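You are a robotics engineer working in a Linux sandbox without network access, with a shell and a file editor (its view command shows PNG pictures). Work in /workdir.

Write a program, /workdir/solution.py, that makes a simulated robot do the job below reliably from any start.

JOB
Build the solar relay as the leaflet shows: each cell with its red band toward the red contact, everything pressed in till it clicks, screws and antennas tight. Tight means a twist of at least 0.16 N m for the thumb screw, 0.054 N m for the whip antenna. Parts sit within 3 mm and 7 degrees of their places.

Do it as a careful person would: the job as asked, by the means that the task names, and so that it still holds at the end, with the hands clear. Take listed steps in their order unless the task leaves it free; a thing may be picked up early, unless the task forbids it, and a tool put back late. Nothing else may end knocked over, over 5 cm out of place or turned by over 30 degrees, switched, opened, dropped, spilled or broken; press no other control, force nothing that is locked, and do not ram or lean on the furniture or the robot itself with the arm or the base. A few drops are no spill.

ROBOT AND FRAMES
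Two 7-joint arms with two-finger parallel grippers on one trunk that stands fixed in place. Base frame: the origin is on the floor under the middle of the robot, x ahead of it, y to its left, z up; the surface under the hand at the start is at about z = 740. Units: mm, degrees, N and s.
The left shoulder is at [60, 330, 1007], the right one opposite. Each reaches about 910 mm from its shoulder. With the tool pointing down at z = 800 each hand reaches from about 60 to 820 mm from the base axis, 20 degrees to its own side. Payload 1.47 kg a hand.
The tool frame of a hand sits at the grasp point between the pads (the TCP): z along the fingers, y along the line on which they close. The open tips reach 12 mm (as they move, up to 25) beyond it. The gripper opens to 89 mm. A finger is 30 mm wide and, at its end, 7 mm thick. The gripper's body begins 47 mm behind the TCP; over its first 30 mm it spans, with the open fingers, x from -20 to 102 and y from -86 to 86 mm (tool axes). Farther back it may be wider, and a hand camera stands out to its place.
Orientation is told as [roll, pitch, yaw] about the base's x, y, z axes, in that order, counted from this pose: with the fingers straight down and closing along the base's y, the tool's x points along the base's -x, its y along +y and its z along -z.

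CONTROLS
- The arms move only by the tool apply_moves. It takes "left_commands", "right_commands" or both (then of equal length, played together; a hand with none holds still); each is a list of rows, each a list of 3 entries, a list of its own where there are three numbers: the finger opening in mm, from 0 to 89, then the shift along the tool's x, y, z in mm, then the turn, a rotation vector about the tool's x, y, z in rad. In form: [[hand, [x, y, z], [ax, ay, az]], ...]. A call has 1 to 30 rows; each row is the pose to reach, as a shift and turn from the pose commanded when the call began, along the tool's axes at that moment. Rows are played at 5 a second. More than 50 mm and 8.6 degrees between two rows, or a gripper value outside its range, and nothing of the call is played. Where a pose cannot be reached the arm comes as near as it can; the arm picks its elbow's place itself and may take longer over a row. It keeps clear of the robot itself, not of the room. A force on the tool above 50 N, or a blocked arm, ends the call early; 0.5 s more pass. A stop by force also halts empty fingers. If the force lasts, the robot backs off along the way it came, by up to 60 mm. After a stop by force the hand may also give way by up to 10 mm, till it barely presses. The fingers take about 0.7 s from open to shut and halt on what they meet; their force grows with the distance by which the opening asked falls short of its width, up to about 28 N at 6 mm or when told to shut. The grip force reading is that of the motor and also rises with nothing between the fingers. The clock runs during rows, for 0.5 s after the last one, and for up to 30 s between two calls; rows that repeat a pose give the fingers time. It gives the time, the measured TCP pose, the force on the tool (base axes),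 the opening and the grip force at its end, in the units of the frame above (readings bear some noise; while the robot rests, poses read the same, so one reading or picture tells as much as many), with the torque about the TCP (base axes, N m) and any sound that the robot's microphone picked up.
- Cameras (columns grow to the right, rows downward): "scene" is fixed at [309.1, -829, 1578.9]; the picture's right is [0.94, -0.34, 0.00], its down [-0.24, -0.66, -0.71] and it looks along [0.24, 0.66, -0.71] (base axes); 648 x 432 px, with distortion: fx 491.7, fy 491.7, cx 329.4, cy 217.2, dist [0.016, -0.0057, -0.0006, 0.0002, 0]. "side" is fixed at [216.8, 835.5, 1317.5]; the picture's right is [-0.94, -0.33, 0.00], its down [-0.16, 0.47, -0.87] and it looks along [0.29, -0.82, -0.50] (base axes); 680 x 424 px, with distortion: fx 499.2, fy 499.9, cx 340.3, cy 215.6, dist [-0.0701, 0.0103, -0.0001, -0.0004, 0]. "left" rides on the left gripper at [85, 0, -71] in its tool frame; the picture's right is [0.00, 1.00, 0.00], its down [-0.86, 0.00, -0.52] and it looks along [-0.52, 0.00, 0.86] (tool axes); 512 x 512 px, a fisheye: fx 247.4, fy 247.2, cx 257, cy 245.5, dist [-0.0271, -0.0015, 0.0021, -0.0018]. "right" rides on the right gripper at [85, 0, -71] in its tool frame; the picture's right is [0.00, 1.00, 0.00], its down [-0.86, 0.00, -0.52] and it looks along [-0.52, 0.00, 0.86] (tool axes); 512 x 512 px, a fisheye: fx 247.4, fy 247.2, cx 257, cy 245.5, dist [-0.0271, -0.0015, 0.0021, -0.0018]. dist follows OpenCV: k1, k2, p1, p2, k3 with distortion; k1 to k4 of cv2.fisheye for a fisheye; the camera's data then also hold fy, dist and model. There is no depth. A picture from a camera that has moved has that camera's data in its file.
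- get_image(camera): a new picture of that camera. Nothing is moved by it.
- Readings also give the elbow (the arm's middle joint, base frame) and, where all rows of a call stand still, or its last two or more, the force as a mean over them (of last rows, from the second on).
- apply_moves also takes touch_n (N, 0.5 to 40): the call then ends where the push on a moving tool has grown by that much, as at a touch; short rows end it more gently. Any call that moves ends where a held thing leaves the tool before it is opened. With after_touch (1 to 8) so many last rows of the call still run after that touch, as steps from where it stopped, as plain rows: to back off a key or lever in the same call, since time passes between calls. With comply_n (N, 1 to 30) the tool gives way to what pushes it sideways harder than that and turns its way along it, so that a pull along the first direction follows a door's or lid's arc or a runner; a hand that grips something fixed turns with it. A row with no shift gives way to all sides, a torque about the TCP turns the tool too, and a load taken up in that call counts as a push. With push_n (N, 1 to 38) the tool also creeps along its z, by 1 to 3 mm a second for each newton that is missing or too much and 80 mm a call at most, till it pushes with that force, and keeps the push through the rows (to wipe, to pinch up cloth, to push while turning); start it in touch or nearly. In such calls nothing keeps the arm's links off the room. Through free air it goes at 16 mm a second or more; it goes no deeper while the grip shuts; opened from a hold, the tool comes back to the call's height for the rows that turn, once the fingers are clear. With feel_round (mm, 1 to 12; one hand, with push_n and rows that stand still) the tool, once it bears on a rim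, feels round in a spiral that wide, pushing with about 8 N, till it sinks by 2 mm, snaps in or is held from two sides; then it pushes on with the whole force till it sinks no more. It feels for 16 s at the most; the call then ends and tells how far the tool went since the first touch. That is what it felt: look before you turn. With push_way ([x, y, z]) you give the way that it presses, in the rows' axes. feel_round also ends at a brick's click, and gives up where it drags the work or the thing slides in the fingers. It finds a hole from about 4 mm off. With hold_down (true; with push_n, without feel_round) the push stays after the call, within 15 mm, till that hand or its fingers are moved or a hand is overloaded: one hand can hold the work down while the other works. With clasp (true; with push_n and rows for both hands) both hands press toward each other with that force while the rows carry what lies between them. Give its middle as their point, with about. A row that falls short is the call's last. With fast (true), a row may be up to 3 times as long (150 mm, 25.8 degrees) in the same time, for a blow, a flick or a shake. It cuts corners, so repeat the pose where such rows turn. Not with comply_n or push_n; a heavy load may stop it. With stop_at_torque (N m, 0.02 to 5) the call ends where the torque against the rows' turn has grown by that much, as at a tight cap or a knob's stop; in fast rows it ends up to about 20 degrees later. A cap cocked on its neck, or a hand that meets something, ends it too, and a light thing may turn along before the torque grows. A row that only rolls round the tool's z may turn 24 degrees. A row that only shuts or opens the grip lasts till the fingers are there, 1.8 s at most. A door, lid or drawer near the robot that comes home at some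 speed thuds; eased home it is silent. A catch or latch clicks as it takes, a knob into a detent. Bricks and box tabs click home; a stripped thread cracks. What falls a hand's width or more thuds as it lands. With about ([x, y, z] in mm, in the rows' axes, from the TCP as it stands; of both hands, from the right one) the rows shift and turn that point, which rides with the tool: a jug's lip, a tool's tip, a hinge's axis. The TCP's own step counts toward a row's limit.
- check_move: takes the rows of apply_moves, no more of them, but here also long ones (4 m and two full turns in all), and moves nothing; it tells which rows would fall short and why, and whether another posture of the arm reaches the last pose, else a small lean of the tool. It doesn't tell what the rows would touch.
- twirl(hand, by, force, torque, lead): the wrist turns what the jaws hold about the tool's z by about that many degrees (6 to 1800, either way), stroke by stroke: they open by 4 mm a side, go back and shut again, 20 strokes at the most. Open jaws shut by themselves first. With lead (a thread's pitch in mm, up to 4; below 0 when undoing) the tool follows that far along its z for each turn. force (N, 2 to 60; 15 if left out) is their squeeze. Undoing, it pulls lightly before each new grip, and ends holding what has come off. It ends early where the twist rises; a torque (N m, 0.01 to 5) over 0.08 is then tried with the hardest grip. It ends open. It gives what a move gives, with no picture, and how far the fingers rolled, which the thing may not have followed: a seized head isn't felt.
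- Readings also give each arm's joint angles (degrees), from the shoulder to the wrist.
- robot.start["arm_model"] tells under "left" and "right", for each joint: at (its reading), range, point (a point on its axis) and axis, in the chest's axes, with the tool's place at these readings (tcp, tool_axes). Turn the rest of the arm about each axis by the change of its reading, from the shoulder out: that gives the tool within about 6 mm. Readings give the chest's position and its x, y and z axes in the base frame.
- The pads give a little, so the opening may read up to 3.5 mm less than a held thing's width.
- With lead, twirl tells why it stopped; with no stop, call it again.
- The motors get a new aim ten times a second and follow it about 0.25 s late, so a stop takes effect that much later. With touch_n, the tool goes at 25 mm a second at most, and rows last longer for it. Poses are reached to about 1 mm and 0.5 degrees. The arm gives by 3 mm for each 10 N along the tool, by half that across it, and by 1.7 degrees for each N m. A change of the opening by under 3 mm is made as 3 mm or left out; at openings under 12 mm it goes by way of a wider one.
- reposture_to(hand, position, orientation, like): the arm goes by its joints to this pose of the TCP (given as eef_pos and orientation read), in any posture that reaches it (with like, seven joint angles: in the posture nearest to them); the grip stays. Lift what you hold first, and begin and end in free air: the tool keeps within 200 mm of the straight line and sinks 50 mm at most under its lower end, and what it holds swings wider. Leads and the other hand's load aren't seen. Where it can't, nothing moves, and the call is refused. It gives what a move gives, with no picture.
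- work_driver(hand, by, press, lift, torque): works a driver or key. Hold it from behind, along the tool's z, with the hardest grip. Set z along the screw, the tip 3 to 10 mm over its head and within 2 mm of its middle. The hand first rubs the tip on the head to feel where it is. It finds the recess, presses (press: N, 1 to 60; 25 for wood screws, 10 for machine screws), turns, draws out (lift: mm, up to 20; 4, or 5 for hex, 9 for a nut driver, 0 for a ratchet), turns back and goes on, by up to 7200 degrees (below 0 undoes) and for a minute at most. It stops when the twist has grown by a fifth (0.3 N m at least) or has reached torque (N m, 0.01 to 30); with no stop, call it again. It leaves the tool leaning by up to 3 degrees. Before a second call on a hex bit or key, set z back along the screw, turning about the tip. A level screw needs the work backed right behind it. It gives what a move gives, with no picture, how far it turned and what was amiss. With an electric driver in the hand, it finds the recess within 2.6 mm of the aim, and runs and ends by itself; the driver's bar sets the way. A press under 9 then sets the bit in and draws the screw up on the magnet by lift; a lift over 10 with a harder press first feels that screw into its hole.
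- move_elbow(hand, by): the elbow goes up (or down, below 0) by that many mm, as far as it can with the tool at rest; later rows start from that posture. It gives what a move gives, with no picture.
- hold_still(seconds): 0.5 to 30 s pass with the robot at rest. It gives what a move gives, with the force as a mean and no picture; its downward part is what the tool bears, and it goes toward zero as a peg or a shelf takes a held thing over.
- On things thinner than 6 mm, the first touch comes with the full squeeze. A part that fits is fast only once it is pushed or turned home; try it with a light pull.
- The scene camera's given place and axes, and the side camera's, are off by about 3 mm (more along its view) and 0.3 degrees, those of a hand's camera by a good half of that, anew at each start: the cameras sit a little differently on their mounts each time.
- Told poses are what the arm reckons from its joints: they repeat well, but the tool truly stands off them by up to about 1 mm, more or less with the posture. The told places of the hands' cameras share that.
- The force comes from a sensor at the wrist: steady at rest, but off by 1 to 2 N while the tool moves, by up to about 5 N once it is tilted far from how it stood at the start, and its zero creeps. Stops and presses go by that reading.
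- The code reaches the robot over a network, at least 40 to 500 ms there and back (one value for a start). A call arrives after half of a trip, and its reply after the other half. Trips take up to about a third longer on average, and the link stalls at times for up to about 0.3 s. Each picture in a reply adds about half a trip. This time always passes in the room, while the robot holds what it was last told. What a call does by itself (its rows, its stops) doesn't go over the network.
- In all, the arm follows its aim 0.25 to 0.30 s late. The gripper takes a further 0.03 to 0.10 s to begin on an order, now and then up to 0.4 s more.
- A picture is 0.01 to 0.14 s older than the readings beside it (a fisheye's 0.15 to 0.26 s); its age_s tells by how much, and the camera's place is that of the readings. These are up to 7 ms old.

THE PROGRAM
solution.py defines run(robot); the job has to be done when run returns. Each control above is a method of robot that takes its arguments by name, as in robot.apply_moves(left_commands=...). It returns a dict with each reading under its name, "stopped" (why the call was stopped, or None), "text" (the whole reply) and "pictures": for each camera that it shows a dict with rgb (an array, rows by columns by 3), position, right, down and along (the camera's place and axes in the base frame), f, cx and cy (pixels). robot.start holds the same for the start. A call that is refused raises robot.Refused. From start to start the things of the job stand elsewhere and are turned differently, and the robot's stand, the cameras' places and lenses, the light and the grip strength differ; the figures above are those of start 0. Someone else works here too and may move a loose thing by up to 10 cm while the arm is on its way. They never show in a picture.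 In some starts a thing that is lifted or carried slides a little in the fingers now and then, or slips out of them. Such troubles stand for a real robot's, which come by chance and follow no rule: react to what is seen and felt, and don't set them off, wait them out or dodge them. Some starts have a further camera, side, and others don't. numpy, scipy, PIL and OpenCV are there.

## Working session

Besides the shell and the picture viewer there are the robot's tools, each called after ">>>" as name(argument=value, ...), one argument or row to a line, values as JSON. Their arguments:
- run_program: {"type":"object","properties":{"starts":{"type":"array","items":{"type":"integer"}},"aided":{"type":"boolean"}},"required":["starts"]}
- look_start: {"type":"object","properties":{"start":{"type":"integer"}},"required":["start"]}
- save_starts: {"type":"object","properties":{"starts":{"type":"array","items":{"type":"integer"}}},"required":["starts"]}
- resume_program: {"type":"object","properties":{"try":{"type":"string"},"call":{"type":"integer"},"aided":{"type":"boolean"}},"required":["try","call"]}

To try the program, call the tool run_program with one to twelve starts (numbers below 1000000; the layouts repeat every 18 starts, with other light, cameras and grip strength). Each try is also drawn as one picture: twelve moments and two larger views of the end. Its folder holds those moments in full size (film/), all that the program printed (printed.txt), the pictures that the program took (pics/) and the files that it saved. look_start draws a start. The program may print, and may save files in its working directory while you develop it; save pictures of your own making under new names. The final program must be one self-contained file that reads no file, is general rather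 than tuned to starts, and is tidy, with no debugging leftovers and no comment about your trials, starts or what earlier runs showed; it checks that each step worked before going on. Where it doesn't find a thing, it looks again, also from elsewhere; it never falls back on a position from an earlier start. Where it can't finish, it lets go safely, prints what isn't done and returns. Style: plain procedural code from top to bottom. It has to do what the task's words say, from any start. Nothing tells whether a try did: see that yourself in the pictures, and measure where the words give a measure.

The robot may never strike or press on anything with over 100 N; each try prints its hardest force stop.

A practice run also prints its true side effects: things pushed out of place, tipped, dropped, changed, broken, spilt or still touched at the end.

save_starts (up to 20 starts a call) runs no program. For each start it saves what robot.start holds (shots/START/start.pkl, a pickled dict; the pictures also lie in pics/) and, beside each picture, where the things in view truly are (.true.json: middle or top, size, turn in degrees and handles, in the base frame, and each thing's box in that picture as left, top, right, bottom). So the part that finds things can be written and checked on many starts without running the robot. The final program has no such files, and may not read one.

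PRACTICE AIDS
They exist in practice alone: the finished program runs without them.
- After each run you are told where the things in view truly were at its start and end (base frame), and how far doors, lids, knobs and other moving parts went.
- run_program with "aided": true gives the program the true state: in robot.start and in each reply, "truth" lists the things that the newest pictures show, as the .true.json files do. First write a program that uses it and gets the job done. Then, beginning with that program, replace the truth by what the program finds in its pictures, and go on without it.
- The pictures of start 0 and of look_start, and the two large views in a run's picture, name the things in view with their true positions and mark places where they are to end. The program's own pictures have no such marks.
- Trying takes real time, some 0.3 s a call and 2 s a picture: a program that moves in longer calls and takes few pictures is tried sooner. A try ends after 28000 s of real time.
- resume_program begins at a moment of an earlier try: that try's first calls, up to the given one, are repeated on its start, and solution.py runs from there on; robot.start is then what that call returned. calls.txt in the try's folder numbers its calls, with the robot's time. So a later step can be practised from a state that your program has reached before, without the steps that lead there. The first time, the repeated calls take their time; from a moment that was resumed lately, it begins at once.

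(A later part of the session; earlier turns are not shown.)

```bash
cd /workdir && cat src/60_plan.py
```

```text
# ---------------------------------------------------------------- choosing grasps

ACROSS_X = turn("z", 90)
PAD_SPOTS = list(itertools.product((0, -7, 7), (-1, 1, 2.5, 4, 5.5, 8, 11, 15)))
EDGE_SPOTS = list(itertools.product((0, -9, 9, -13, 13), (2, 2.5, 4, 8)))


def module_pinches(kind):
    length, width = CANS[kind][:2]
    return [(shift(0, 1.5, 14.5) @ ACROSS_X, length, (width / 2, 4), 0), (shift(0, 1.5, 14.5), width, (length / 2, 4), 0.3),
            (shift(0, 0, 8.8) @ ACROSS_X, 28, (15, 0), 2.5), (shift(0, 0, 8.8), 32, (13, 0), 2.5),
            (shift(z=3.5), PLUGS[kind][2], (6, 3), 2)]


def pinches(kind):
    """Where a part may be pinched: a frame whose y is the closing line, the width, the half sizes of the patch, a cost."""
    if kind in SOCKETS:
        return module_pinches(kind)
    return dict(
        cell=[(np.eye(4), 18, (0, 13), 0)],
        fuse=[(shift(z=17) @ ACROSS_X, 19, (2.5, 2.5), 0), (shift(z=17), 6, (9, 2.5), 0.5),
              (shift(z=10) @ ACROSS_X, 19, (2.5, 2.5), 0)],
        capsule=[(shift(z=22), 16, (0, 7), 0)],
        keeper=[(shift(z=7), 13, (13, 4), 0), (shift(z=6) @ turn("x", 90), 12, (13, 5), 1),
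                (shift(z=7) @ ACROSS_X, 62, (6, 4), 3)],
        lid=[(shift(z=40.5) @ ACROSS_X, 26, (9, 8), 0), (shift(z=40.5), 20, (12, 8), 1)],
        screw=[(shift(z=46), 23, (0, 5), 0), (shift(z=19), 5, (0, 13), 0.5), (shift(z=9), 5, (0, 8), 2.5)],
        panel=[(shift(z=14), 56, (13, 2.5), 0)],
        vent=[(shift(z=11.5), 18, (0, 4.5), 0)],
        antenna=[(shift(z=78), 9.5, (0, 14), 0), (shift(z=48), 10, (0, 14), 1.5), (shift(z=18), 13, (0, 11), 2)])[kind]


@functools.cache
def spins(kind):
    """The turns of a part that leave it as it was."""
    count = dict(cell=24, capsule=24, screw=24, vent=24, antenna=24, fuse=2, keeper=2, panel=2).get(kind, 1)
    turns = [turn("z", 360 * k / count) for k in range(count)]
    if kind == "capsule":
        turns += [spin @ shift(z=30) @ turn("x", 180) for spin in turns]
    return np.array(turns)


@functools.cache
def grasps(kind):
    """All ways to hold a part: the tool's pose in its frame, the width, a cost, and a number for the tool's bearing."""
    part = STATE["models"][kind]
    found = dict(pose=[], width=[], cost=[], bearing=[])
    bearings = itertools.product(pinches(kind), range(0, 360, 10), (0, 180) if len(spins(kind)) == 1 else (0,))
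    for bearing, ((frame, width, (length, height), cost), pitch, flip) in enumerate(bearings):
        patch = np.array([(x, 0, z) for x in np.linspace(-length, length, 5) for z in np.linspace(-height, height, 7)])
        fingers, palm = hand_points(round(width + 2))[0][::2], hand_shape(width + 2, fingers=False)
        for offset, depth in EDGE_SPOTS if kind == "fuse" else PAD_SPOTS:
            local = turn("y", pitch) @ turn("z", flip) @ DOWN @ shift(offset, 0, depth - tips(width))
            on_pad, pose = carry(inverse(local), patch), frame @ local
            share = ((np.abs(on_pad[:, 0]) < 14.8) & (on_pad[:, 2] < tips(width) - 1.2)).mean()
            if (share > 0.3 and distance(part, carry(pose, fingers)).min() > 0.7
                    and distance(palm, carry(inverse(pose), part["corners"])).min() > 2):
                worth = cost + 4 * (1 - share) ** 2 + 0.1 * abs(offset) + 0.02 * depth
                for key, value in zip(found, (pose, width, worth, bearing)):
                    found[key].append(value)
    return {key: np.array(values) for key, values in found.items()}


def crowding(maps, poses, width, gap):
    """A cost for tool poses by how near the hand comes to things, shut or opened by gap; infinite where it would touch."""
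    fingers, body = hand_points(round(width + gap))
    fingers = np.r_[fingers, hand_points(round(width))[0]]
    costs = np.full(len(poses), np.inf)
    free = np.flatnonzero(headroom(maps[0], poses, fingers[::9]) > 0.3)
    free = free[headroom(maps[1], poses[free], body[::7]) > 4]
    free = free[headroom(maps[0], poses[free], fingers) > 0.3]
    free = free[headroom(maps[1], poses[free], body) > 4]
    costs[free] = sum(cost * (headroom(maps[level], poses[free], points[::3]) < least) for level, points, least, cost in
                      ((0, fingers, 1.2, 0.7), (1, fingers, 0.3, 1.0), (2, fingers, 0.3, 0.3), (2, body, 4, 3.0)))
    return costs


def reach_costs(hand, poses, maps):
    joints, costs = postures(hand, poses)
    return np.where(arm_room(maps, hand, joints) > 15, costs, np.inf)


def approaches(hand, kind, poses, maps, chosen, gap=6, easy_lean=90, roll=45):
    """For the chosen grasps and each of these poses of the part: what it costs to have the hand there."""
    table = {key: values[chosen] for key, values in grasps(kind).items()}
    tools = (np.asarray(poses)[None] @ table["pose"][:, None]).astype(np.float32)
    wrists = tools[..., :3, 3] - 260 * tools[..., :3, 2] - STATE["arms"][hand]["point"][0]
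    possible = ((lean(tools) < 76) & (np.abs(tools[..., 2, 1]) < math.sin(math.radians(roll)))
                & (np.linalg.norm(wrists, axis=-1) < 745))
    costs = np.where(possible, lean(tools) / 40 + (lean(tools) / easy_lean) ** 2, np.inf)
    for width in np.unique(table["width"]):
        these = possible & (table["width"] == width)[:, None]
        costs[these] += crowding(maps, tools[these], width, gap)
    rows, columns = np.nonzero(np.isfinite(costs))
    if len(rows):
        _, first, back = np.unique(table["bearing"][rows] * len(poses) + columns, return_index=True, return_inverse=True)
        costs[rows, columns] += reach_costs(hand, tools[rows[first], columns[first]].astype(float), maps)[back]
    return costs


def best_approaches(hand, kind, pose, maps, **options):
    """For every grasp: the least cost of holding a part at this pose, and the spin of the part that gives it."""
    costs = approaches(hand, kind, pose @ spins(kind), maps, slice(None), **options)
    return grasps(kind)["cost"] + costs.min(1), spins(kind)[costs.argmin(1)]


def best_picks(hand, thing, maps):
    """For every grasp: the cost of picking the part up so, its spin, and how much wider the fingers come down."""
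    wide, wide_spins = best_approaches(hand, thing["kind"], thing["pose"], maps, gap=12)
    narrow, narrow_spins = best_approaches(hand, thing["kind"], thing["pose"], maps, gap=6)
    tight = narrow + 1.5 < wide
    return (np.minimum(wide, narrow + 1.5) + 0.3 * STATE["aside"][hand],
            np.where(tight[:, None, None], narrow_spins, wide_spins), np.where(tight, 6, 12))


def finger_block(poses, widths):
    """One box round both fingers for each tool pose: its middle, axes and half sizes."""
    ends = np.array([tips(width) for width in widths])
    halves = np.c_[np.full(len(widths), 16), widths / 2 + 18, np.full(len(widths), 35)]
    return poses[:, :3, 3] + (ends - 35)[:, None] * poses[:, :3, 2], poses[:, :3, :3], halves


def sharing(givers, giver_widths, takers, taker_widths):
    """For each pair of tool poses on one part: a cost for both hands holding it at once."""
    one, one_axes, one_halves = finger_block(givers, giver_widths)
    other, other_axes, other_halves = finger_block(takers, taker_widths)
    turns, offsets = np.einsum("nji,mjk->nmik", one_axes, other_axes), other[None] - one[:, None]
    gaps = np.maximum(
        np.abs(np.einsum("nji,nmj->nmi", one_axes, offsets)) - one_halves[:, None]
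        - np.einsum("nmik,mk->nmi", np.abs(turns), other_halves),
        np.abs(np.einsum("mji,nmj->nmi", other_axes, offsets)) - other_halves[None]
        - np.einsum("nmik,ni->nmk", np.abs(turns), one_halves)).max(2)
    cameras = np.linalg.norm((takers @ MOUNT)[None, :, :3, 3] - (givers @ MOUNT)[:, None, :3, 3], axis=2)
    fine = (gaps > 1.2) & (cameras > 120) & (turns[..., 2, 2] < 0.1) & (turns[..., 2, 2] > -0.8)
    return np.where(fine, 2 / np.maximum(gaps, 1) - turns[..., 2, 2], np.inf)


def grip_of(hand, kind, index, spin, gap=12):
    """A grasp to be made: the part's pose is first turned by spin, then the tool stands at pose in it."""
    return dict(hand=hand, pose=grasps(kind)["pose"][index], width=grasps(kind)["width"][index], spin=spin, gap=gap)


def endings(kind, goal, maps):
    """For each hand and grasp: the cost of getting the part to the goal once it is held so, the spin that it has
    there, and the other hand's grasp if it is passed on first."""
    table = grasps(kind)
    places = {hand: best_approaches(hand, kind, goal, maps, easy_lean=10, roll=12) for hand in HANDS}
    quarters = spins(kind)[::6 if len(spins(kind)) > 2 else 1]
    ways = {}
    for hand, other in (HANDS, HANDS[::-1]):
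        costs, turned = places[hand][0] - table["cost"], places[hand][1].copy()
        takers = [None] * len(costs)
        offers = [(index, spin) for index in np.argsort(places[other][0])[:40] for spin in quarters
                  if np.isfinite(places[other][0][index])]
        if offers:
            chosen = [index for index, _ in offers]
            passed = 3 + places[other][0][chosen] + sharing(
                table["pose"], table["width"], np.array([spin @ table["pose"][index] for index, spin in offers]),
                table["width"][chosen])
            for giver in np.flatnonzero(passed.min(1) < costs):
                index, spin = offers[passed[giver].argmin()]
                costs[giver], turned[giver] = passed[giver].min(), places[other][1][index]
                takers[giver] = grip_of(other, kind, index, spin)
        ways[hand] = dict(costs=costs, turned=turned, takers=takers)
    return ways


def free_spots(maps, radius):
    """A few places on the table with room around them, in easy reach of both hands."""
    room = cv2.distanceTransform((maps[0] < TABLE + 1).astype(np.uint8), cv2.DIST_L2, 3)
    grid = np.array(list(itertools.product(range(360, 660, 15), range(-560, 300, 15))))
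    free = room[tuple((grid - MAP_CORNER).T)] - radius
    worth = np.where(free > 20, np.minimum(free, 90) - 0.12 * np.hypot(*(grid - (440, -40)).T), -np.inf)
    spots = []
    while len(spots) < 5 and np.isfinite(worth.max()):
        spots.append(grid[worth.argmax()])
        worth[np.hypot(*(grid - spots[-1]).T) < 110] = -np.inf
    return spots


def plan_stopover(thing, goal, maps, picks, ways):
    """Ways to set a part down so that it can be taken to the goal from there, or is nearer to that."""
    kind = thing["kind"]
    table, turns = grasps(kind), spins(kind)
    stops = np.array([shift(x, y, TABLE) @ turn("z", yaw) @ rest for x, y in free_spots(maps, model(thing)["radius"])
                      for rest in rests(kind) for yaw in range(0, 360, 30 if len(turns) < 24 or abs(rest[2, 2]) < 0.9 else 360)])
    if not len(stops):
        return []
    spun = (stops[:, None] @ turns).reshape(-1, 4, 4)

    def by_stop(hand, costs, **options):
        ranked = np.argsort(costs)[:np.isfinite(costs).sum()]
        chosen = ranked[np.sort(np.unique(table["bearing"][ranked] * 100 + (table["cost"][ranked] // 0.7), return_index=True)[1])][:80]
        totals = costs[chosen, None] + approaches(hand, kind, spun, maps, chosen, roll=8, **options)
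        return chosen, totals.reshape(len(chosen), len(stops), len(turns))

    upright = (stops[:, None] @ turns)[..., 2, :3] @ goal[2, :3]
    onward = 30 + np.degrees(np.arccos(np.clip(upright.max(1), -1, 1))) / 4
    for hand in HANDS:
        totals = by_stop(hand, table["cost"] + ways[hand]["costs"], gap=12)[1]
        onward = np.minimum(onward, totals.min((0, 2), initial=np.inf))
    plans = []
    for hand in HANDS:
        costs, pick_spins, gaps = picks[hand]
        chosen, totals = by_stop(hand, costs)
        totals = totals + onward[:, None] + 3
        if np.isfinite(totals).any():
            row, stop, spin = np.unravel_index(totals.argmin(), totals.shape)
            index = chosen[row]
            plans.append(dict(cost=totals.min(), first=grip_of(hand, kind, index, pick_spins[index], gaps[index]),
                              stop=stops[stop] @ turns[spin]))
    return plans


def rough_grasps(thing):
    """Tool poses whose pads would close on a part, square to it or not: poses, widths and costs."""
    part = model(thing)
    points = carry(thing["pose"], np.r_[part["skin"]["points"][::2], part["edges"][:, :3]])
    sizes = np.ptp(part["corners"], axis=0)
    places = np.arange(-4, 5) * max(11, sizes.max() / 9 - 2)
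    poses, widths, costs = [], [], []
    for place in places[np.abs(places) < sizes.max() / 2 - 7]:
        centre = shift(*carry(thing["pose"], part["middle"] + place * np.eye(3)[sizes.argmax()]))
        for yaw, pitch, roll in itertools.product(range(0, 360, 15), (0, 15, 30, 42, 54, 66), (0, -9, 9)):
            frame = centre @ turn("z", yaw) @ turn("y", pitch) @ turn("x", roll) @ DOWN
            x, y, z = carry(inverse(frame), points).T
            for offset, depth in itertools.product((0, -7, 7), (-3, 0, 2.2, 4.5, 7)):
                swept, held_fast = (np.abs(x - offset) < 16.5) & (z < depth + 1), (np.abs(x - offset) < 16.5) & (z < depth - 3)
                if held_fast.sum() < 8:
                    continue
                low, high = y[swept].min(), y[swept].max()
                if 4 < high - low < 80 and y[held_fast].min() < low + 0.8 and y[held_fast].max() > high - 0.8:
                    askew = abs(x[swept & (y < low + 0.8)].mean() - x[swept & (y > high - 0.8)].mean())
                    poses.append(frame @ shift(offset, (low + high) / 2, depth - tips(high - low)))
                    widths.append(2 * math.ceil((high - low) / 2))
                    costs.append(askew / 10 + abs(roll) / 8 + pitch / 40 + abs(place) / 25 + abs(offset) / 10 - depth / 4)
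    return np.array(poses).reshape(-1, 4, 4), np.array(widths), np.array(costs)


def plan_rescue(thing, maps):
    """Ways to pinch a part that lies awkwardly, so that it can be laid down in the open."""
    poses, widths, costs = rough_grasps(thing)
    for width in np.unique(widths):
        costs[widths == width] += crowding(maps, poses[widths == width], width, 7)
    poses, widths, costs = (values[np.isfinite(costs)] for values in (poses, widths, costs))
    plans = []
    for hand in HANDS:
        totals = costs + reach_costs(hand, poses, maps)
        if np.isfinite(totals).any():
            best = totals.argmin()
            plans.append(dict(cost=totals[best], first=dict(hand=hand, pose=inverse(thing["pose"]) @ poses[best],
                                                            width=widths[best], spin=np.eye(4), gap=7, rough=True)))
    return plans


def plan_carry(thing, goal):
    """The best way to take a part from where it lies towards the goal. A plan has a first grasp, and either a stop
    on the table or the spin at the goal and perhaps a second grasp."""
    kind, maps = thing["kind"], relief(standing(thing))
    picks = {hand: best_picks(hand, thing, maps) for hand in HANDS}
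    ways, plans = endings(kind, goal, maps), []
    for hand in HANDS:
        costs, pick_spins, gaps = picks[hand]
        totals = costs + ways[hand]["costs"]
        best = totals.argmin()
        if np.isfinite(totals[best]):
            plans.append(dict(cost=totals[best], first=grip_of(hand, kind, best, pick_spins[best], gaps[best]),
                              second=ways[hand]["takers"][best], turned=ways[hand]["turned"][best]))
    if all(plan["cost"] > 6 for plan in plans):
        plans += plan_stopover(thing, goal, maps, picks, ways)
    plans = plans or plan_rescue(thing, maps)
    if not plans:
        raise Trouble(f"no hand can get at the {thing['name']}")
    return min(plans, key=lambda plan: plan["cost"])


def meeting(thing, grip):
    """A pose of a held part, low over the table, at which the other hand can take it so."""
    maps, giver = relief(standing()), thing["hand"]
    tools = {giver: inverse(thing["hold"]), grip["hand"]: grip["pose"]}
    left, right = tools["left"][:3, 2], tools["right"][:3, 2]
    own = np.eye(4)
    own[:3, 1], own[:3, 2] = unit(right - left), -unit(right + left)
    own[:3, 0], own[:3, 3] = np.cross(own[:3, 1], own[:3, 2]), model(thing)["middle"]
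    places = list(itertools.product((400, 460, 520), (-80, 0, 80), (70, 110, 160, 220), (-30, 0, 30), (0, -25)))
    poses = np.array([shift(x, y, TABLE + z) @ turn("z", yaw) @ turn("y", tilt) @ inverse(own) for x, y, z, yaw, tilt in places])
    costs = np.array([z / 60 + abs(yaw) / 60 + abs(y) / 300 for _, y, z, yaw, _ in places])
    costs += (above(maps[2], poses[:, None, :3, 3] * [1, 1, 0] + (TABLE + 1) * UP) < 0)
    for hand, pose in tools.items():
        for back in (0, 60):
            joints, awkward = postures(hand, poses @ pose @ shift(z=-back))
            room = np.minimum(headroom(maps[2], poses @ pose @ shift(z=-back), np.concatenate(hand_points(40))),
                              arm_room(maps, hand, joints))
            costs += np.where(room > 22, awkward, np.inf)
    if np.isinf(costs.min()):
        raise Trouble("the hands find no place to meet")
    return poses[costs.argmin()]
```

```bash
cd /workdir && cat src/70_steps.py src/80_job.py
```

```text
# ---------------------------------------------------------------- handling parts

def along(pose, way, length):
    return shift(*(length * way)) @ pose


def press(hand, newtons, way=-UP, **options):
    move(hand, tool(hand), rest=6, push_n=float(newtons), push_way=(way @ tool(hand)[:3, :3]).tolist(), **options)


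def bear(hand, newtons):
    """Pushes straight down with that force. The arm gives outward as well as up, so it has to creep along a slant."""
    outward = (tool(hand)[:3, 3] - STATE["arms"][hand]["point"][0]) * [1, 1, 0]
    slant = np.outer(unit(outward), UP) * (0.78 - np.linalg.norm(outward) / 1800)
    creep = (np.eye(3) + slant + slant.T) @ (newtons * UP - force(hand))
    sideways = creep[:2] / creep[2]
    way = unit(np.r_[sideways / max(1, np.linalg.norm(sideways) / 0.75), 1])
    press(hand, np.clip((newtons * UP + STATE["tare"][hand]) @ way, 1, 38), -way)


def ease(hand):
    if force(hand)[2] > 5:
        bear(hand, 0)


def touch_down(hand, goal):
    """Sinks from free air till the hand, or what it holds, meets something."""
    tare(hand)
    move(hand, goal, step=2, touch_n=2)


def close_on(thing, grip, pose, way):
    """Brings the open fingers round a part along a way, and shuts them."""
    hand, goal = grip["hand"], pose @ grip["pose"]
    settle(hand, along(goal, way, -14))
    tare(hand)
    move(hand, goal, step=3, touch_n=4)
    if (goal[:3, 3] - tool(hand)[:3, 3]) @ way > 3:
        glide(hand, along(goal, way, -30), step=10)
        raise Trouble(f"the fingers met something on their way to the {thing['kind']}")
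    set_grip(hand, 0)
    if opening(hand) < 2 or not grip.get("rough") and abs(opening(hand) - grip["width"]) > 4:
        set_grip(hand, grip["width"] + grip["gap"])
        glide(hand, along(goal, way, -30), step=10)
        raise Trouble(f"the fingers missed the {thing['kind']}")
    off = untwist(inverse(tool(hand)) @ goal) * [1, 0, 1, 0, 1, 0]
    thing.update(hand=hand, width=opening(hand), hold=twist(off) @ inverse(grip["pose"]))


def side_view(hand, pose, length=65):
    """A tool pose near the given one, from which the camera sees the same spot from elsewhere."""
    steps = [-length * unit(pose[:3, 0] * [1, 1, 0]), length * pose[:3, 1], -length * pose[:3, 1], -40 * pose[:3, 2], 10 * UP]
    poses = np.array([shift(*(step * [1, 1, 0] + 28 * UP)) @ pose for step in steps])
    maps, points = relief(standing()), travel_points(hand)
    for each, cost in zip(poses, reach_costs(hand, poses, maps)):
        if np.isfinite(cost) and headroom(maps[1], between(pose, each, 10), points).min() > 4:
            return each
    return pose


def lift_out(hand, rise):
    """Lifts the hand. If what it holds is fast to something heavy, that is set down again and let go."""
    start, thing = tool(hand), held(hand)
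    move(hand, lifted(start, rise), step=8)
    if thing is not None and force(hand)[2] < -2.4:
        move(hand, lifted(start, 1), step=4)
        let_go(thing, start @ thing["hold"])
        lose(thing, "is stuck")


def fetch(thing, grip):
    """Picks a part up, unless a close look shows that it lies otherwise than the grasp was planned for."""
    hand, planned = grip["hand"], thing["pose"] @ grip["spin"]
    thing["pose"] = planned
    set_grip(hand, grip["width"] + grip["gap"])
    hover = lifted(planned @ grip["pose"], 40)
    travel(hand, side_view(hand, hover))
    views = [look(hand)]
    glide(hand, hover)
    views.append(look(hand))
    thing["pose"] = grounded(thing, locate(thing, views))
    goal, maps = (thing["pose"] @ grip["pose"])[None], relief(standing(thing))
    length, angle = apart(planned @ grip["pose"], goal[0])
    if length > 8 or angle > 12 or np.isinf(crowding(maps, lifted(goal, 0.7), grip["width"], grip["gap"]) + postures(hand, goal)[1]):
        return False
    close_on(thing, grip, thing["pose"], -UP)
    lift_out(hand, 22)
    return True


def hand_over(thing, grip):
    giver, taker, width = thing["hand"], grip["hand"], thing["width"]
    thing["hold"] = thing["hold"] @ grip["spin"]
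    travel(giver, meeting(thing, grip) @ inverse(thing["hold"]))
    set_grip(taker, grip["width"] + grip["gap"])
    STATE["aside"][taker] = False
    pose = tool(giver) @ thing["hold"]
    go_over(taker, pose @ grip["pose"] @ shift(-30, 0, -60))
    views = [look(taker)]
    glide(taker, pose @ grip["pose"] @ shift(z=-25), step=20)
    views.append(look(taker))
    check_load(giver)
    seen = locate_held(thing, views)
    close_on(thing, grip, seen, (seen @ grip["pose"])[:3, 2])
    set_grip(giver, width + 12)
    glide(giver, tool(giver) @ shift(z=-60), step=20)
    park(giver)


def let_go(thing, pose, gap=7):
    """Takes the load off the fingers, opens them and lifts them clear."""
    hand = thing["hand"]
    ease(hand)
    thing.update(hand=None, pose=pose)
    for _ in range(3):
        set_grip(hand, thing["width"] + gap)
        if opening(hand) > thing["width"] + 2.5:
            break
        move(hand, lifted(tool(hand), 1.5))
    rise = carry(pose, model(thing)["corners"])[:, 2].max() - carry(tool(hand), [0, 0, tips(opening(hand))])[2]
    move(hand, lifted(tool(hand), max(rise, 0) + 22), step=12)


def put(thing, stop):
    """Sets a held part down on the table."""
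    hand = thing["hand"]
    travel(hand, lifted(stop @ inverse(thing["hold"]), 25))
    check_hold(thing, look(hand))
    goal = stop @ inverse(thing["hold"])
    glide(hand, lifted(goal, 8), step=12)
    touch_down(hand, lifted(goal, -4))
    let_go(thing, stop, 12)


def lay_down(thing):
    """Sets a held part down in the open, the same way up as it is held."""
    hand, maps = thing["hand"], relief(standing())
    pose = tool(hand) @ thing["hold"]
    low = min(carry(pose, model(thing)["corners"])[:, 2].min(), carry(tool(hand), travel_points(hand))[:, 2].min() - 1)
    stops = np.array([shift(x, y, TABLE - low) @ turn("z", yaw) @ shift(*-carry(pose, model(thing)["middle"])[:2]) @ pose
                      for x, y in free_spots(maps, model(thing)["radius"]) for yaw in range(0, 360, 30)]).reshape(-1, 4, 4)
    goals = stops @ inverse(thing["hold"])
    costs = reach_costs(hand, goals, maps) + crowding(maps, goals, thing["width"], 12) + np.arange(len(goals)) / 30
    if np.isinf(costs.min(initial=np.inf)):
        raise Trouble(f"there is no room to set the {thing['kind']} down")
    goal = goals[costs.argmin()]
    travel(hand, lifted(goal, 15))
    touch_down(hand, lifted(goal, -6))
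    let_go(thing, stops[costs.argmin()], 12)


def take_up(thing, seat):
    """Gets a part into the hand that is to fit it; gives the seat as it is spun for that."""
    for _ in range(8):
        if thing["pose"] is None:
            find_again(thing)
        thing["pose"] = grounded(thing, thing["pose"])
        plan = plan_carry(thing, STATE["things"]["case0"]["pose"] @ seat)
        if not fetch(thing, plan["first"]):
            continue
        if "turned" in plan:
            if plan["second"]:
                hand_over(thing, plan["second"])
            return seat @ plan["turned"]
        if "stop" in plan:
            put(thing, plan["stop"])
        else:
            lay_down(thing)
        thing.update(last=thing["pose"], pose=thing["pose"] if "stop" in plan else None)
    raise Trouble(f"the {thing['kind']} does not come to lie well")


def line_up(thing, seat):
    """Brings a held part to just over its seat; gives the tool's pose with the part home."""
    hand, case = thing["hand"], STATE["things"]["case0"]
    rise = -headroom(relief([case])[1], case["pose"] @ seat, model(thing)["edges"][:, :3])[0]
    views = []
    for _ in range(2):
        goal = lifted(case["pose"] @ seat @ inverse(thing["hold"]), rise + 6)
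        if views:
            go_over(hand, goal)
        else:
            travel(hand, side_view(hand, lifted(goal, 15), 30 + 0.7 * model(thing)["radius"]))
        views.append(look(hand))
        check_load(hand)
        check_hold(thing, views[-1])
        locate_case(views)
    goal = case["pose"] @ seat @ inverse(thing["hold"])
    settle(hand, lifted(goal, rise + 3))
    return goal


# ---------------------------------------------------------------- fitting parts

TWISTS = dict(screw=0.21, antenna=0.075)
LOOSE_FITS = ("capsule", "lid")
MOUTHS = dict(cell=15, capsule=6, keeper=5, lid=2.8, screw=20, panel=7, vent=4, antenna=4)


def height(hand, goal):
    return tool(hand)[2, 3] - goal[2, 3]


def clicked():
    return "snap" in STATE["heard"] or "click" in STATE["heard"]


def enter(thing, goal):
    """Feels a part into the mouth of its seat. It is in once it is nearer to home than the rim would let it be;
    a plug that meets its spring at the rim is in once it sinks under a push."""
    hand, newtons = thing["hand"], 5 if thing["kind"] in TWISTS else 12
    STATE["heard"] = ""
    touch_down(hand, lifted(goal, -3))
    mouth = MOUTHS.get(thing["kind"], height(hand, goal) - 1.2)

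    def inside():
        return clicked() or height(hand, goal) < mouth

    if not inside():
        bear(hand, newtons)
    if not inside():
        press(hand, newtons, comply_n=1.5)
    if not inside():
        press(hand, newtons, feel_round=3.5)
    return inside()


def insert(thing, seat):
    """Starts a held part in its seat; gives the tool's pose with the part home."""
    hand = thing["hand"]
    for _ in range(2):
        goal = line_up(thing, seat)
        if enter(thing, goal):
            return goal
        ease(hand)
        lift_out(hand, 15)
    raise Trouble(f"the {thing['name']} does not find its seat")


def press_top(thing, hand):
    """Presses a part home with the shut fingers."""
    top = np.r_[middle(thing)[:2], carry(thing["pose"], model(thing)["corners"])[:, 2].max()]
    set_grip(hand, 0)
    goal = shift(*top - carry(tool(hand), [0, 0, tips(0)])) @ tool(hand)
    settle(hand, lifted(goal, 16))
    touch_down(hand, lifted(goal, -2))
    for newtons in (12, 24, 34, 44):
        if not clicked() and height(hand, goal) > -2:
            bear(hand, newtons)
    left = height(hand, goal)
    ease(hand)
    glide(hand, lifted(goal, 30), step=12)
    if not clicked() and abs(left) > 1.2:
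        lose(thing, "does not go home")


def push_in(thing, seat, goal):
    hand, case, loose = thing["hand"], STATE["things"]["case0"], thing["kind"] in LOOSE_FITS
    for newtons in (8,) if loose else (20, 28, 36, 43):
        if not clicked() and height(hand, goal) > -4:
            bear(hand, newtons)
    ease(hand)
    case["pose"] = shift(*(tool(hand) - goal)[:2, 3]) @ case["pose"]
    let_go(thing, case["pose"] @ seat)
    if not loose and not clicked():
        press_top(thing, hand)


def grip_along(thing, pose):
    """Takes a new grip on a part that stands in its thread, so that the wrist turns about the part's axis."""
    hand = thing["hand"]
    if thing["kind"] == "antenna":
        nose = heading(tool(hand) @ DOWN) - heading(pose)
        grip = pose @ turn("z", nose) @ shift(z=66) @ DOWN @ shift(z=-tips(9.5))
        thing.update(hand=None, pose=pose)
        if apart(tool(hand), grip)[1] > 1.5 or math.dist(tool(hand)[:2, 3], grip[:2, 3]) > 1.5:
            set_grip(hand, 16)
            settle(hand, grip)
        return
    let_go(thing, pose)
    grips = np.array([pose @ turn("z", yaw) @ shift(z=41) @ DOWN @ shift(z=-tips(23)) for yaw in range(0, 360, 15)])
    joints, costs = postures(hand, grips)
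    grip = grips[np.argmin(costs + np.abs(joints[:, 6]) / 100)]
    set_grip(hand, 33)
    travel(hand, lifted(grip, 22))
    settle(hand, grip)


def screw_in(thing, seat, goal):
    hand, case = thing["hand"], STATE["things"]["case0"]
    press(hand, 4, comply_n=1.5)
    ease(hand)
    case["pose"] = shift(*(tool(hand) - goal)[:2, 3]) @ case["pose"]
    grip_along(thing, lifted(case["pose"] @ seat, min(height(hand, goal), 3)))
    thing["pose"] = case["pose"] @ seat
    for _ in range(5):
        stop = order("twirl", hand=hand, by=1800, force=15, torque=TWISTS[thing["kind"]], lead=0.8)["stopped"]
        if stop:
            break
    STATE["grip"][hand] = opening(hand)
    glide(hand, lifted(tool(hand), 50), step=12)
    if "torque asked" not in str(stop):
        lose(thing, "does not get tight")


def confirm(thing, hand):
    """Looks whether a part has stayed at its seat."""
    poses = np.array([shift(*step) @ thing["pose"] for step in itertools.product(np.arange(-3, 3.1), repeat=3)])
    if rate(thing, [evidence(look(hand), thing, thing["pose"])], poses).max() < 0.4:
        lose(thing, "has not stayed at its seat")


def build_in(thing, seat):
    """Makes a part that is home one thing with the case."""
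    case, solids = STATE["things"]["case0"], model(STATE["things"]["case0"])["solids"]
    if thing["kind"] == "lid":
        solids = [solid for solid in solids if (np.abs(solid["top"][:, :2]).max(0) > (94, 59)).any()]
    case.update(kind="case with " + thing["name"], parts=case["parts"] + [(thing["kind"], seat)])
    STATE["models"][case["kind"]] = model_of(solids + [moved(solid, seat) for solid in model(thing)["solids"]])
    del STATE["things"][thing["name"]]


def recover():
    """Takes the hands up out of the work, and has them set down what they hold."""
    for hand in HANDS:
        if not STATE["aside"][hand]:
            lift_out(hand, 30)
    if STATE["things"]["case0"]["pose"] is None:
        find_again(STATE["things"]["case0"])
    for hand in HANDS:
        thing = held(hand)
        if thing is not None:
            lay_down(thing)
            thing.update(last=thing["pose"], pose=None)


def fit_part(kind, seat):
    """Fits one part of a kind; tells whether that worked within some tries."""
    for attempt in range(7):
        try:
            if attempt:
                recover()
            thing = next(thing for thing in STATE["things"].values() if thing["kind"] == kind)
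            turned = take_up(thing, seat)
            hand, goal = thing["hand"], insert(thing, turned)
            (screw_in if kind in TWISTS else push_in)(thing, turned, goal)
            confirm(thing, hand)
            build_in(thing, seat)
            return True
        except Trouble as trouble:
            print("Trouble:", trouble)
    return False


# ---------------------------------------------------------------- the job

def begin(robot):
    STATE.update(robot=robot, now=dict(robot.start), heard="", things={}, grip=dict.fromkeys(HANDS, 89.0),
                 aside=dict.fromkeys(HANDS, False), tare=dict.fromkeys(HANDS, np.zeros(3)),
                 mounts=dict.fromkeys(HANDS, MOUNT), casts=dict.fromkeys(HANDS, np.ones(3, np.float32)),
                 tables=colour_tables(), models=all_models())
    read_arms(robot.start)


def withdraw():
    """Leaves the hands empty and clear of the work."""
    for _ in range(3):
        try:
            recover()
            for hand in HANDS:
                if not STATE["aside"][hand]:
                    park(hand)
            return
        except Trouble as trouble:
            print("Trouble:", trouble)


def run(robot):
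    begin(robot)
    to_do = all_seats()
    try:
        find_everything()
        while to_do and fit_part(*to_do[0]):
            print("Fitted:", to_do.pop(0)[0])
    except Trouble as trouble:
        print("Trouble:", trouble)
    withdraw()
    print("Not done: " + ", ".join(kind for kind, _ in to_do) if to_do else "The relay is built.")
```

```bash
cd /workdir && cat dev.py; cat rb.sh build.sh sumr.sh off.py; ls; ls tries 2>/dev/null | tail -5
```

```text
import pickle, time
RESUME=None
KIND={'relay case':'case','drying capsule':'capsule','relay lid':'lid','radio module':'radio','position module':'position','charger module':'charger','sensor module':'sensor','lithium cell':'cell','fuse':'fuse','cell keeper':'keeper','thumb screw':'screw','vent cap':'vent','solar panel':'panel','whip antenna':'antenna'}
def truthpose(t):
    k=KIND[t['name']]; m=STATE['models'][k]; R=turn('z',t['yaw'])
    if k=='cell': R=R@turn('x',-90)
    elif t['tilt']>60: R=R@(turn('x',90) if k=='fuse' else turn('y',-90))
    return shift(*t['centre'])@R@shift(*-m['middle'])
def six(T):
    s=untwist(T); return np.r_[s[:3],np.degrees(s[3:])].round(1)
def moved_by(thing,a,b):
    c=shift(*carry(a,model(thing)['middle'])); return six(inverse(c)@b@inverse(a)@c)
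def error_of(th):
    if th['name']=='case0': th=dict(th,kind='case')
    c=[t for t in STATE['now'].get('truth') or [] if KIND.get(t['name'])==th['kind']]
    if not c or th['pose'] is None: return ''
    t=min(c,key=lambda t:np.linalg.norm(middle(th)-t['centre'])); P=truthpose(t)
    return f"ERR {short(middle(th)-t['centre'])} {min(apart(th['pose']@s,P)[1] for s in spins(th['kind'])):.0f} tilt {t['tilt']}"
def short(x): return ' '.join(f'{v:.1f}'.replace('-0.0','0.0').removesuffix('.0') for v in x).join('[]') if isinstance(x,(np.ndarray,list)) else f'{x:.2f}' if isinstance(x,float) else str(x)
def note(tag,*a): print('  ',tag,f"#{STATE.get('n')}",*map(short,a))
def odd(r):
    return [l for l in r['text'].split('\n') if not l.startswith(('left_','right_','chest','time','taken','stops so far')) and 'joints allow' not in l]
def wrap(f):
    old=globals()[f.__name__[1:]]; globals()['old'+f.__name__]=old; globals()[f.__name__[1:]]=lambda *a,**k: f(old,*a,**k)
@wrap
def _order(old,control,**a):
    try: r=old(control,**a)
    except Trouble:
        print('     REFUSED',control,{k:short(v) for k,v in a.items() if 'commands' not in k},'from',*[short(STATE['now'][h+k]) for h in HANDS if h==a.get('hand',h) for k in ('_eef_pos','_orientation','_joint angles')]); raise
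    STATE['calls']=STATE.get('calls',0)+1
    ls=[l for l in odd(r) if 'changed by as much as was asked' not in l]
    if ls: print('     >>',control,*[l.replace('; the commanded pose is now the measured one','').replace("the commanded pose now lies on the row's line, as far along as the tool got",'').replace('(the readings are from after the stop)','') for l in ls])
    if control=='twirl': rep(a['hand'],'twirled')
    return r
@wrap
def _look(old,hand):
    v=old(hand); n=STATE['n']=STATE.get('n',0)+1
    d={k:x for k,x in v.items() if k not in ('hand','image')}; d['cast']=STATE['casts'][hand]; d['things']=STATE['things']; d['truth']=STATE['now'].get('truth'); d['tag']=STATE.get('tag'); d['built']=STATE.get('built'); d['now']={k:x for k,x in STATE['now'].items() if k.startswith(HANDS)}; d['extra']={k:STATE[k] for k in ('mounts','arms','aside','grip')}
    v['n']=n; pickle.dump(d,open(f'view{n:03d}.pkl','wb')); return v
@wrap
def _build_in(old,thing,seat):
    STATE['built']=STATE.get('built',[])+[(dict(thing),seat)]; old(thing,seat); STATE['goal']=None
def rep(h,tag='',ref=None):
    ref=STATE.get('goal') if ref is None else ref
    r=STATE['now']; print('  ',tag,short(r[h+'_eef_pos'] if ref is None else tool(h)[:3,3]-ref[:3,3]),'F',short(force(h)),'open',r[h+'_opening'],'t',r['time'])
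@wrap
def _press(old,hand,n,way=-UP,**o): old(hand,n,way,**o); rep(hand,f'press {n:.0f} '+' '.join(o))
@wrap
def _touch_down(old,hand,goal): old(hand,goal); rep(hand,'touch',STATE.get('goal') if STATE.get('goal') is not None else goal)
@wrap
def _plan_carry(old,th,goal):
    STATE['goal']=None; p=old(th,goal); g=p['first']; STATE['tag']=th['name']
    print(th['name'],g['hand'],f"cost {p['cost']:.1f} lean {lean(th['pose']@g['spin']@g['pose']):.0f} w {g['width']} at {short(middle(th))}",'ROUGH' if g.get('rough') else 'STOP' if 'stop' in p else 'PASS' if p['second'] else '','t',STATE['now']['time'],'call',STATE.get('calls'),f'cpu {time.process_time():.0f}'); return p
@wrap
def _search(old,th,views,*a,**k):
    P,s=old(th,views,*a,**k)
    if P is None: note('search',th['name'],'nothing')
    else: note('search',th['name'],s,moved_by(th,th['pose'],min(P@spins(th['kind']),key=lambda q:apart(q,th['pose'])[1])) if th['pose'] is not None else carry(P,model(th)['middle']),'up',P[2,:3],error_of(dict(th,pose=P)))
    return P,s
@wrap
def _close_on(old,th,grip,pose,way):
    try: old(th,grip,pose,way)
    finally: rep(grip['hand'],'shut',pose@grip['pose'])
@wrap
def _check_hold(old,th,view):
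    a=th['hold']; old(th,view); note('hold',moved_by(th,a,th['hold']),error_of(dict(th,pose=view['tool']@th['hold'])))
@wrap
def _locate_held(old,th,views):
    P=old(th,views); note('pass',moved_by(th,th['hold'],inverse(tool(th['hand']))@P),error_of(dict(th,pose=P))); return P
@wrap
def _locate_case(old,views):
    c=STATE['things']['case0']; a=c['pose']; old(views); note('case',six(inverse(a)@c['pose']),error_of(c))
@wrap
def _line_up(old,th,seat):
    goal=old(th,seat); STATE.update(goal=goal,turned=seat); rep(th['hand'],f'over lean {lean(goal):.0f}'); checkpoint(th['name']+'_over'); return goal
@wrap
def _confirm(old,th,hand):
    try: old(th,hand)
    finally: note('seen',error_of(th))
@wrap
def _fit_part(old,kind,seat):
    checkpoint(f"step{len(STATE.get('built',[]))}"); return old(kind,seat)
def checkpoint(tag):
    d={k:v for k,v in STATE.items() if k not in ('robot','now','models','tables')}; d['now']={k:v for k,v in STATE['now'].items() if k not in('pictures',)}
    pickle.dump(d,open(f'check_{STATE.get("calls",0):04d}_{tag}.pkl','wb'))
def rebuild(built):
    for th in STATE['things'].values(): th['parts']=[]
    case=STATE['things']['case0']; case['kind']='case'
    for th,seat in built or []:
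        if 'case with '+th['name'] in STATE['models']: case['kind']='case with '+th['name']; case['parts']=case['parts']+[(th['kind'],seat)]
        else: STATE['things'][th['name']]=th; old_build_in(th,seat)
def restore(robot):
    import base64,zlib
    STATE.update(robot=robot,tare=dict.fromkeys(HANDS,np.zeros(3)),tables=colour_tables(),models=all_models()); STATE.update(pickle.loads(zlib.decompress(base64.b64decode(RESUME)))); STATE['heard']=''; STATE['now']={**STATE['now'],**robot.start}
    rebuild(STATE.get('built'))
#!/bin/bash
# rb.sh "runs/X/check.pkl or empty" STEPS [ex file]
cd /workdir; R=$1 ./build.sh ${3:-ex.py}; echo "STEPS=$2" >> solution.py
#!/bin/bash
# ./build.sh            final program;   [R=runs/X/check_N.pkl] ./build.sh ex.py   with dev helpers and an experiment
cd /workdir
if [ -z "$1" ]; then cat src/*.py > solution.py; else cat src/*.py dev.py "$@" > solution.py; fi
if [ -n "$R" ]; then python -c "import base64,zlib;print('RESUME='+repr(base64.b64encode(zlib.compress(open('$R','rb').read()))))" >> solution.py; fi
python -m py_compile solution.py && wc -l solution.py
#!/bin/bash
# sumr.sh RUN : troubles of each start
for d in /workdir/runs/$1_start*; do echo "== $(basename $d)"; grep -v '^$' $d/printed.txt | awk '/^[a-z]+[0-9] (left|right)/{cur=$1; if ($0 ~ /STOP|ROUGH/) print "  plan:",$0} /Trouble|FAILED|ALL DONE|^END|Error|REFUSED|passed its limit|Not done|is built/{print "  [" cur "]",$0} /fingers rolled/{r=r " " $5} END{print "  rolled",r}' | cut -c1-${2:-150} | uniq -c | sed 's/^ *1 //' ; done
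import glob,pickle,time,sys
for f in sorted(glob.glob('/workdir/src/*.py')): exec(compile(open(f).read(),f,'exec'))
import meas; from meas import sheet,save
STATE['tables']=colour_tables()
def mk(c,opening=None,gain=1):
    v={k:c[k] for k in ('f','fy','cx','cy','dist')}; v['camera']=meas.campose(c); v['image']=(c['rgb']*gain).astype(np.float32)
    v['tool']=c['tool']; v['opening']=c['opening']; v['hand']=(hand_shape(c['opening']),c['tool']); return v
def draw(view,model,pose,s=4,reach=3,screens=(),size=None,gam=.7):
    f=match_edges(view,model,pose,reach,list(screens))
    c=pixels(view,carry(inverse(view['camera'])@pose,model['corners'])); lo=np.clip(c.min(0)-8,0,500).astype(int); hi=np.clip(c.max(0)+8,10,511).astype(int)
    if size:
        m=(lo+hi)//2; r=max(hi-lo)//2; s=size/(2*r); lo=m-r; hi=m+r
    im=cv2.warpAffine(view['image'],np.array([[s,0,-lo[0]*s],[0,s,-lo[1]*s]],float),(size,size) if size else tuple(((hi-lo)*s).astype(int)),flags=cv2.INTER_CUBIC)
    im=(255*(np.clip(im,0,255)/255)**gam).astype(np.uint8)
    for p,t,w in zip(f['places'],f['targets'],f['weights']):
        a,b=((p-lo)*s*16).astype(int),((t-lo)*s*16).astype(int)
        if w>.1: cv2.line(im,tuple(a),tuple(b),(0,255,0),1,cv2.LINE_AA,4)
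        cv2.circle(im,tuple(a),14,(255,0,255),-1,cv2.LINE_AA,4)
    return im
def dims(views,model,pose,which=None,reach=3,poses=None):
    poses=poses or [pose]*len(views)
    F=[match_edges(v,model,p,reach,[]) for v,p in zip(views,poses)]
    for i,so in enumerate(model['solids']):
        if which and i not in which: continue
        c=np.r_[so['foot'],so['top']]; lo,hi=c.min(0),c.max(0)
        def res(x):
            out=[]
            for f,p in zip(F,poses):
                m=f['solid']==i; t=(f['points'][m]-lo)/(hi-lo)
                if so['flat']: t[:,2]=1
                g={k:f[k][m] for k in ('targets','normals')}; g['view']=f['view']; g['points']=f['points'][m]+(1-t)*x[:3]+t*x[3:]
                out.append(misses(g,inverse(f['view']['camera'])@p))
            return np.concatenate(out)
        w=np.concatenate([f['weights'][f['solid']==i] for f in F])
        if w.sum()<1: continue
        x=adjust(res,w,np.zeros(6),np.full(6,1.5),1.5); x=adjust(res,w,x,np.full(6,1.5),.8); a,b=lo+x[:3],hi+x[3:]
        print(f"{i:2d} {NAMES[so['colour']]:6s} mid {(a+b)[0]/2:6.1f} {(a+b)[1]/2:6.1f} size {(b-a)[0]:5.1f} {(b-a)[1]:5.1f} z {a[2]:5.1f} {b[2]:5.1f} | d {x.round(1)} w {w.sum():.0f}")
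def colours(views,model,pose):
    out={}
    for v in views:
        seen=inverse(v['camera'])@pose; sk=model['skin']; k=np.argmax(SIGHTS@unit(inverse(seen)[:3,3]-model['middle']))
        P=carry(seen,sk['points']); m=(sk['shown'][k]>.3*sk['shown'].max())&~covered(v,P,[v['hand']])
        if not m.any(): continue
        for c,p in zip(sk['colours'][m],sample(v['image'],pixels(v,P[m]))): out.setdefault(c,[]).append(p)
    for c,p in out.items():
        p=np.array(p); p=p[np.argsort(p.sum(1))]; n=len(p)
        print('   ',NAMES[c],n,[p[int(n*a):int(n*b)+1].mean(0).round().astype(int).tolist() for a,b in ((.05,.2),(.4,.6),(.8,.95))],'fit',STATE['tables'][c,bins(p)].mean().round(2))
def allviews(run='006_start0',pat='*'):
    return {f.split('/')[-1][:-4]:mk(meas.L(f.split('/')[-1][:-4],run)) for f in sorted(glob.glob(f'runs/{run}/{pat}.pkl')) if 'fing' not in f}
def seeing(V,P,far=230,n=8):
    out=[]
    for k,v in V.items():
        p=carry(inverse(v['camera']),[P]); u=pixels(v,p)[0]
        if np.linalg.norm(p)<far and np.hypot(*(u-255))<215 and not covered(v,p,[v['hand']])[0]: out.append((np.linalg.norm(p),k))
    return [V[k] for d,k in sorted(out)[:n]]
def study(V,solids,P,lee=[3,3,.01,.01,.01,8],n=6,far=230,size=250):
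    m=model_of(solids,1.5); vs=seeing(V,P[:3,3],far,n+4)
    P,s=fit([(v,m,[]) for v in vs],P,lee); print('pose',P[:3,3].round(2),round(heading(P),1),P[:3,2].round(3),'support',round(s,2),len(vs))
    dims(vs,m,P); colours(vs,m,P)
    ims=[draw(v,m,P,size=size) for v in vs[:n]]
    return ims+[ims[0]*0]*(n-len(ims))
STATE['models']=all_models()
def V(run,n):
    d=pickle.load(open(glob.glob(f'/workdir/runs/{run:03d}_*/view{n:03d}.pkl')[0],'rb')) if isinstance(run,int) else pickle.load(open(f'{run}/view{n:03d}.pkl','rb'))
    d['image']=d['rgb'].astype(np.float32); d['hand']=(hand_shape(d['opening']),d['tool']); d.setdefault('loads',[]); STATE['casts']={d['side']:d['cast']}; balance(d); return d
def crop(v,P,r=60,size=300,gam=.7):
    m=pixels(v,carry(inverse(v['camera']),[P]))[0]; s=size/(2*r); lo=m-r
    im=cv2.warpAffine(v['image'],np.array([[s,0,-lo[0]*s],[0,s,-lo[1]*s]],float),(size,size),flags=cv2.INTER_CUBIC)
    return (255*(np.clip(im,0,255)/255)**gam).astype(np.uint8)
def tagged(im,t): cv2.putText(im,str(t),(3,14),0,.45,(255,255,0),1); return im
exec(open('/workdir/dev.py').read())
def survey_of(s):
    run=glob.glob(f'/workdir/runs/01[01]_start{s}')[0]; M=pickle.load(open(run+'/mounts.pkl','rb')); r=pickle.load(open(run+'/start.pkl','rb'))
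    vs=[V(run,n) for n in range(1,13)]; STATE['casts']={}; STATE['mounts']=M; read_arms(r); STATE['now']=r; STATE['aside']={h:False for h in HANDS}
    for v in vs: v['camera']=v['tool']@M[v['side']]
    for h in HANDS: find_cast(h,[v for v in vs if v['side']==h])
    T={}
    for t in r['truth']+[t for v in vs for t in v['truth']]: T[t['name'],tuple(t['centre'])]=t
    return vs,list(T.values())
LAYOUTS=list(range(15))+[16]
def load(run,s,n):
    "a view with the world as it was then"
    v=V(glob.glob(f'/workdir/runs/{run:03d}_start{s}*')[0],n); v['n']=n; STATE['things']=v['things']; STATE['now']=dict(v.get('now') or {},truth=v['truth'])
    if 'case0' in v['things']: rebuild(v.get('built'))
    return v
def incase(T):
    c=truthpose([t for t in T if t['name']=='relay case'][0])
    for t in T:
        p=carry(inverse(c),t['centre'])
        if abs(p[0])<120 and abs(p[1])<60: print('  ',t['name'],short(p),t['yaw']-heading(c),t['tilt'],t.get('foot_top_z'))
def world(run,s,tag):
    "the state at a checkpoint"
    f=sorted(glob.glob(f'/workdir/runs/{run:03d}_start{s}/check_*_{tag}.pkl'))[0]; STATE.update(pickle.load(open(f,'rb'))); rebuild(STATE.get('built')); return f
def mapview(c,r=150,size=500):
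    m=relief(standing())[0]; i,j=(np.array(c[:2])-MAP_CORNER).astype(int); p=m[max(i-r,0):i+r,j-r:j+r][::-1,::-1]
    return cv2.resize(cv2.applyColorMap(np.clip(22*np.sqrt(p-TABLE),0,255).astype(np.uint8),cv2.COLORMAP_TURBO)[:,:,::-1],(size,size),interpolation=cv2.INTER_NEAREST)
def show(ims,n=None):
    n=n or len(ims); ims=list(ims)+[ims[0]*0]*(-len(ims)%n); cv2.imwrite('/workdir/x.png',np.vstack([np.hstack(ims[i:i+n]) for i in range(0,len(ims),n)])[:,:,::-1])
__pycache__
ba.py
ba2.py
base.py
build.sh
cam.py
cols.pkl
dev.py
ed.py
ex.py
ex2.py
ex3.py
ex_mech.py
ex_survey.py
last.sh
meas.py
mont.py
off.py
pics
rb.sh
runs
shots
six0r.npy
solution.py
src
src_bak1
start0
sumr.sh
t.py
t10.py
t2.py
t3.py
t4.py
t5.py
t6.py
t7.py
t8.py
t9.py
up.py
v
x.png
```

```bash
cd /workdir && cat ed.py ex.py; ls runs | tr '\n' ' '; cat t10.py | head -40
```

```text
def sub(p,a,b,count=1):
    p=P(p); s=open(p).read(); assert a in s,(p,a); open(p,'w').write(s.replace(a,b) if count==0 else s.replace(a,b,count))
def cut(p,a,b,new):
    p=P(p); s=open(p).read(); i=s.index(a); j=s.index(b,i+1) if b else len(s); open(p,'w').write(s[:i]+new+s[j:])
def P(p):
    import glob
    return glob.glob(f'/workdir/src/{p}_*.py')[0] if isinstance(p,int) else p
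def run(robot):
    if RESUME: restore(robot)
    else: begin(robot); find_everything()
    seats=all_seats()
    for number in [n for n in STEPS or range(18) if n>=STATE.get('number',0)]:
        STATE['number']=number
        if not fit_part(*seats[number]): print('FAILED',seats[number][0]); break
    else: print('ALL DONE')
    withdraw(); print('END t',STATE['now']['time'],'cpu',time.process_time())
    print('\n'*3000)
002_start1 003_start0 004_start0 005_start0 006_start0 007_start0 008_start0 009_start0 010_start0 010_start1 010_start2 010_start3 011_start10 011_start11 011_start12 011_start13 011_start14 011_start16 011_start4 011_start5 011_start6 011_start7 011_start8 011_start9 012_start0 012_start9 013_start9 014_start9 015_start5 015_start9 016_start9 017_start9 018_start1 018_start5 019_start0 020_start0 021_start5 022_start1 022_start2 022_start3 022_start4 exec(open('off.py').read())
vs=[load(22,2,k) for k in (36,37,38,39,40,41,42,43,44,45)]
tray=STATE['things']['tray0']; P=tray['pose']; P=shift(*P[:2,3],TABLE)@turn('z',heading(P))
m=model_of(tray_solids(),1.5); P,s=fit([(v,m,[]) for v in vs],P,[4,4,1,.01,.01,2]); print(six(P),s); dims(vs,m,P)
show([draw(v,m,P,size=640,gam=.5) for v in (vs[0],vs[3])])
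```

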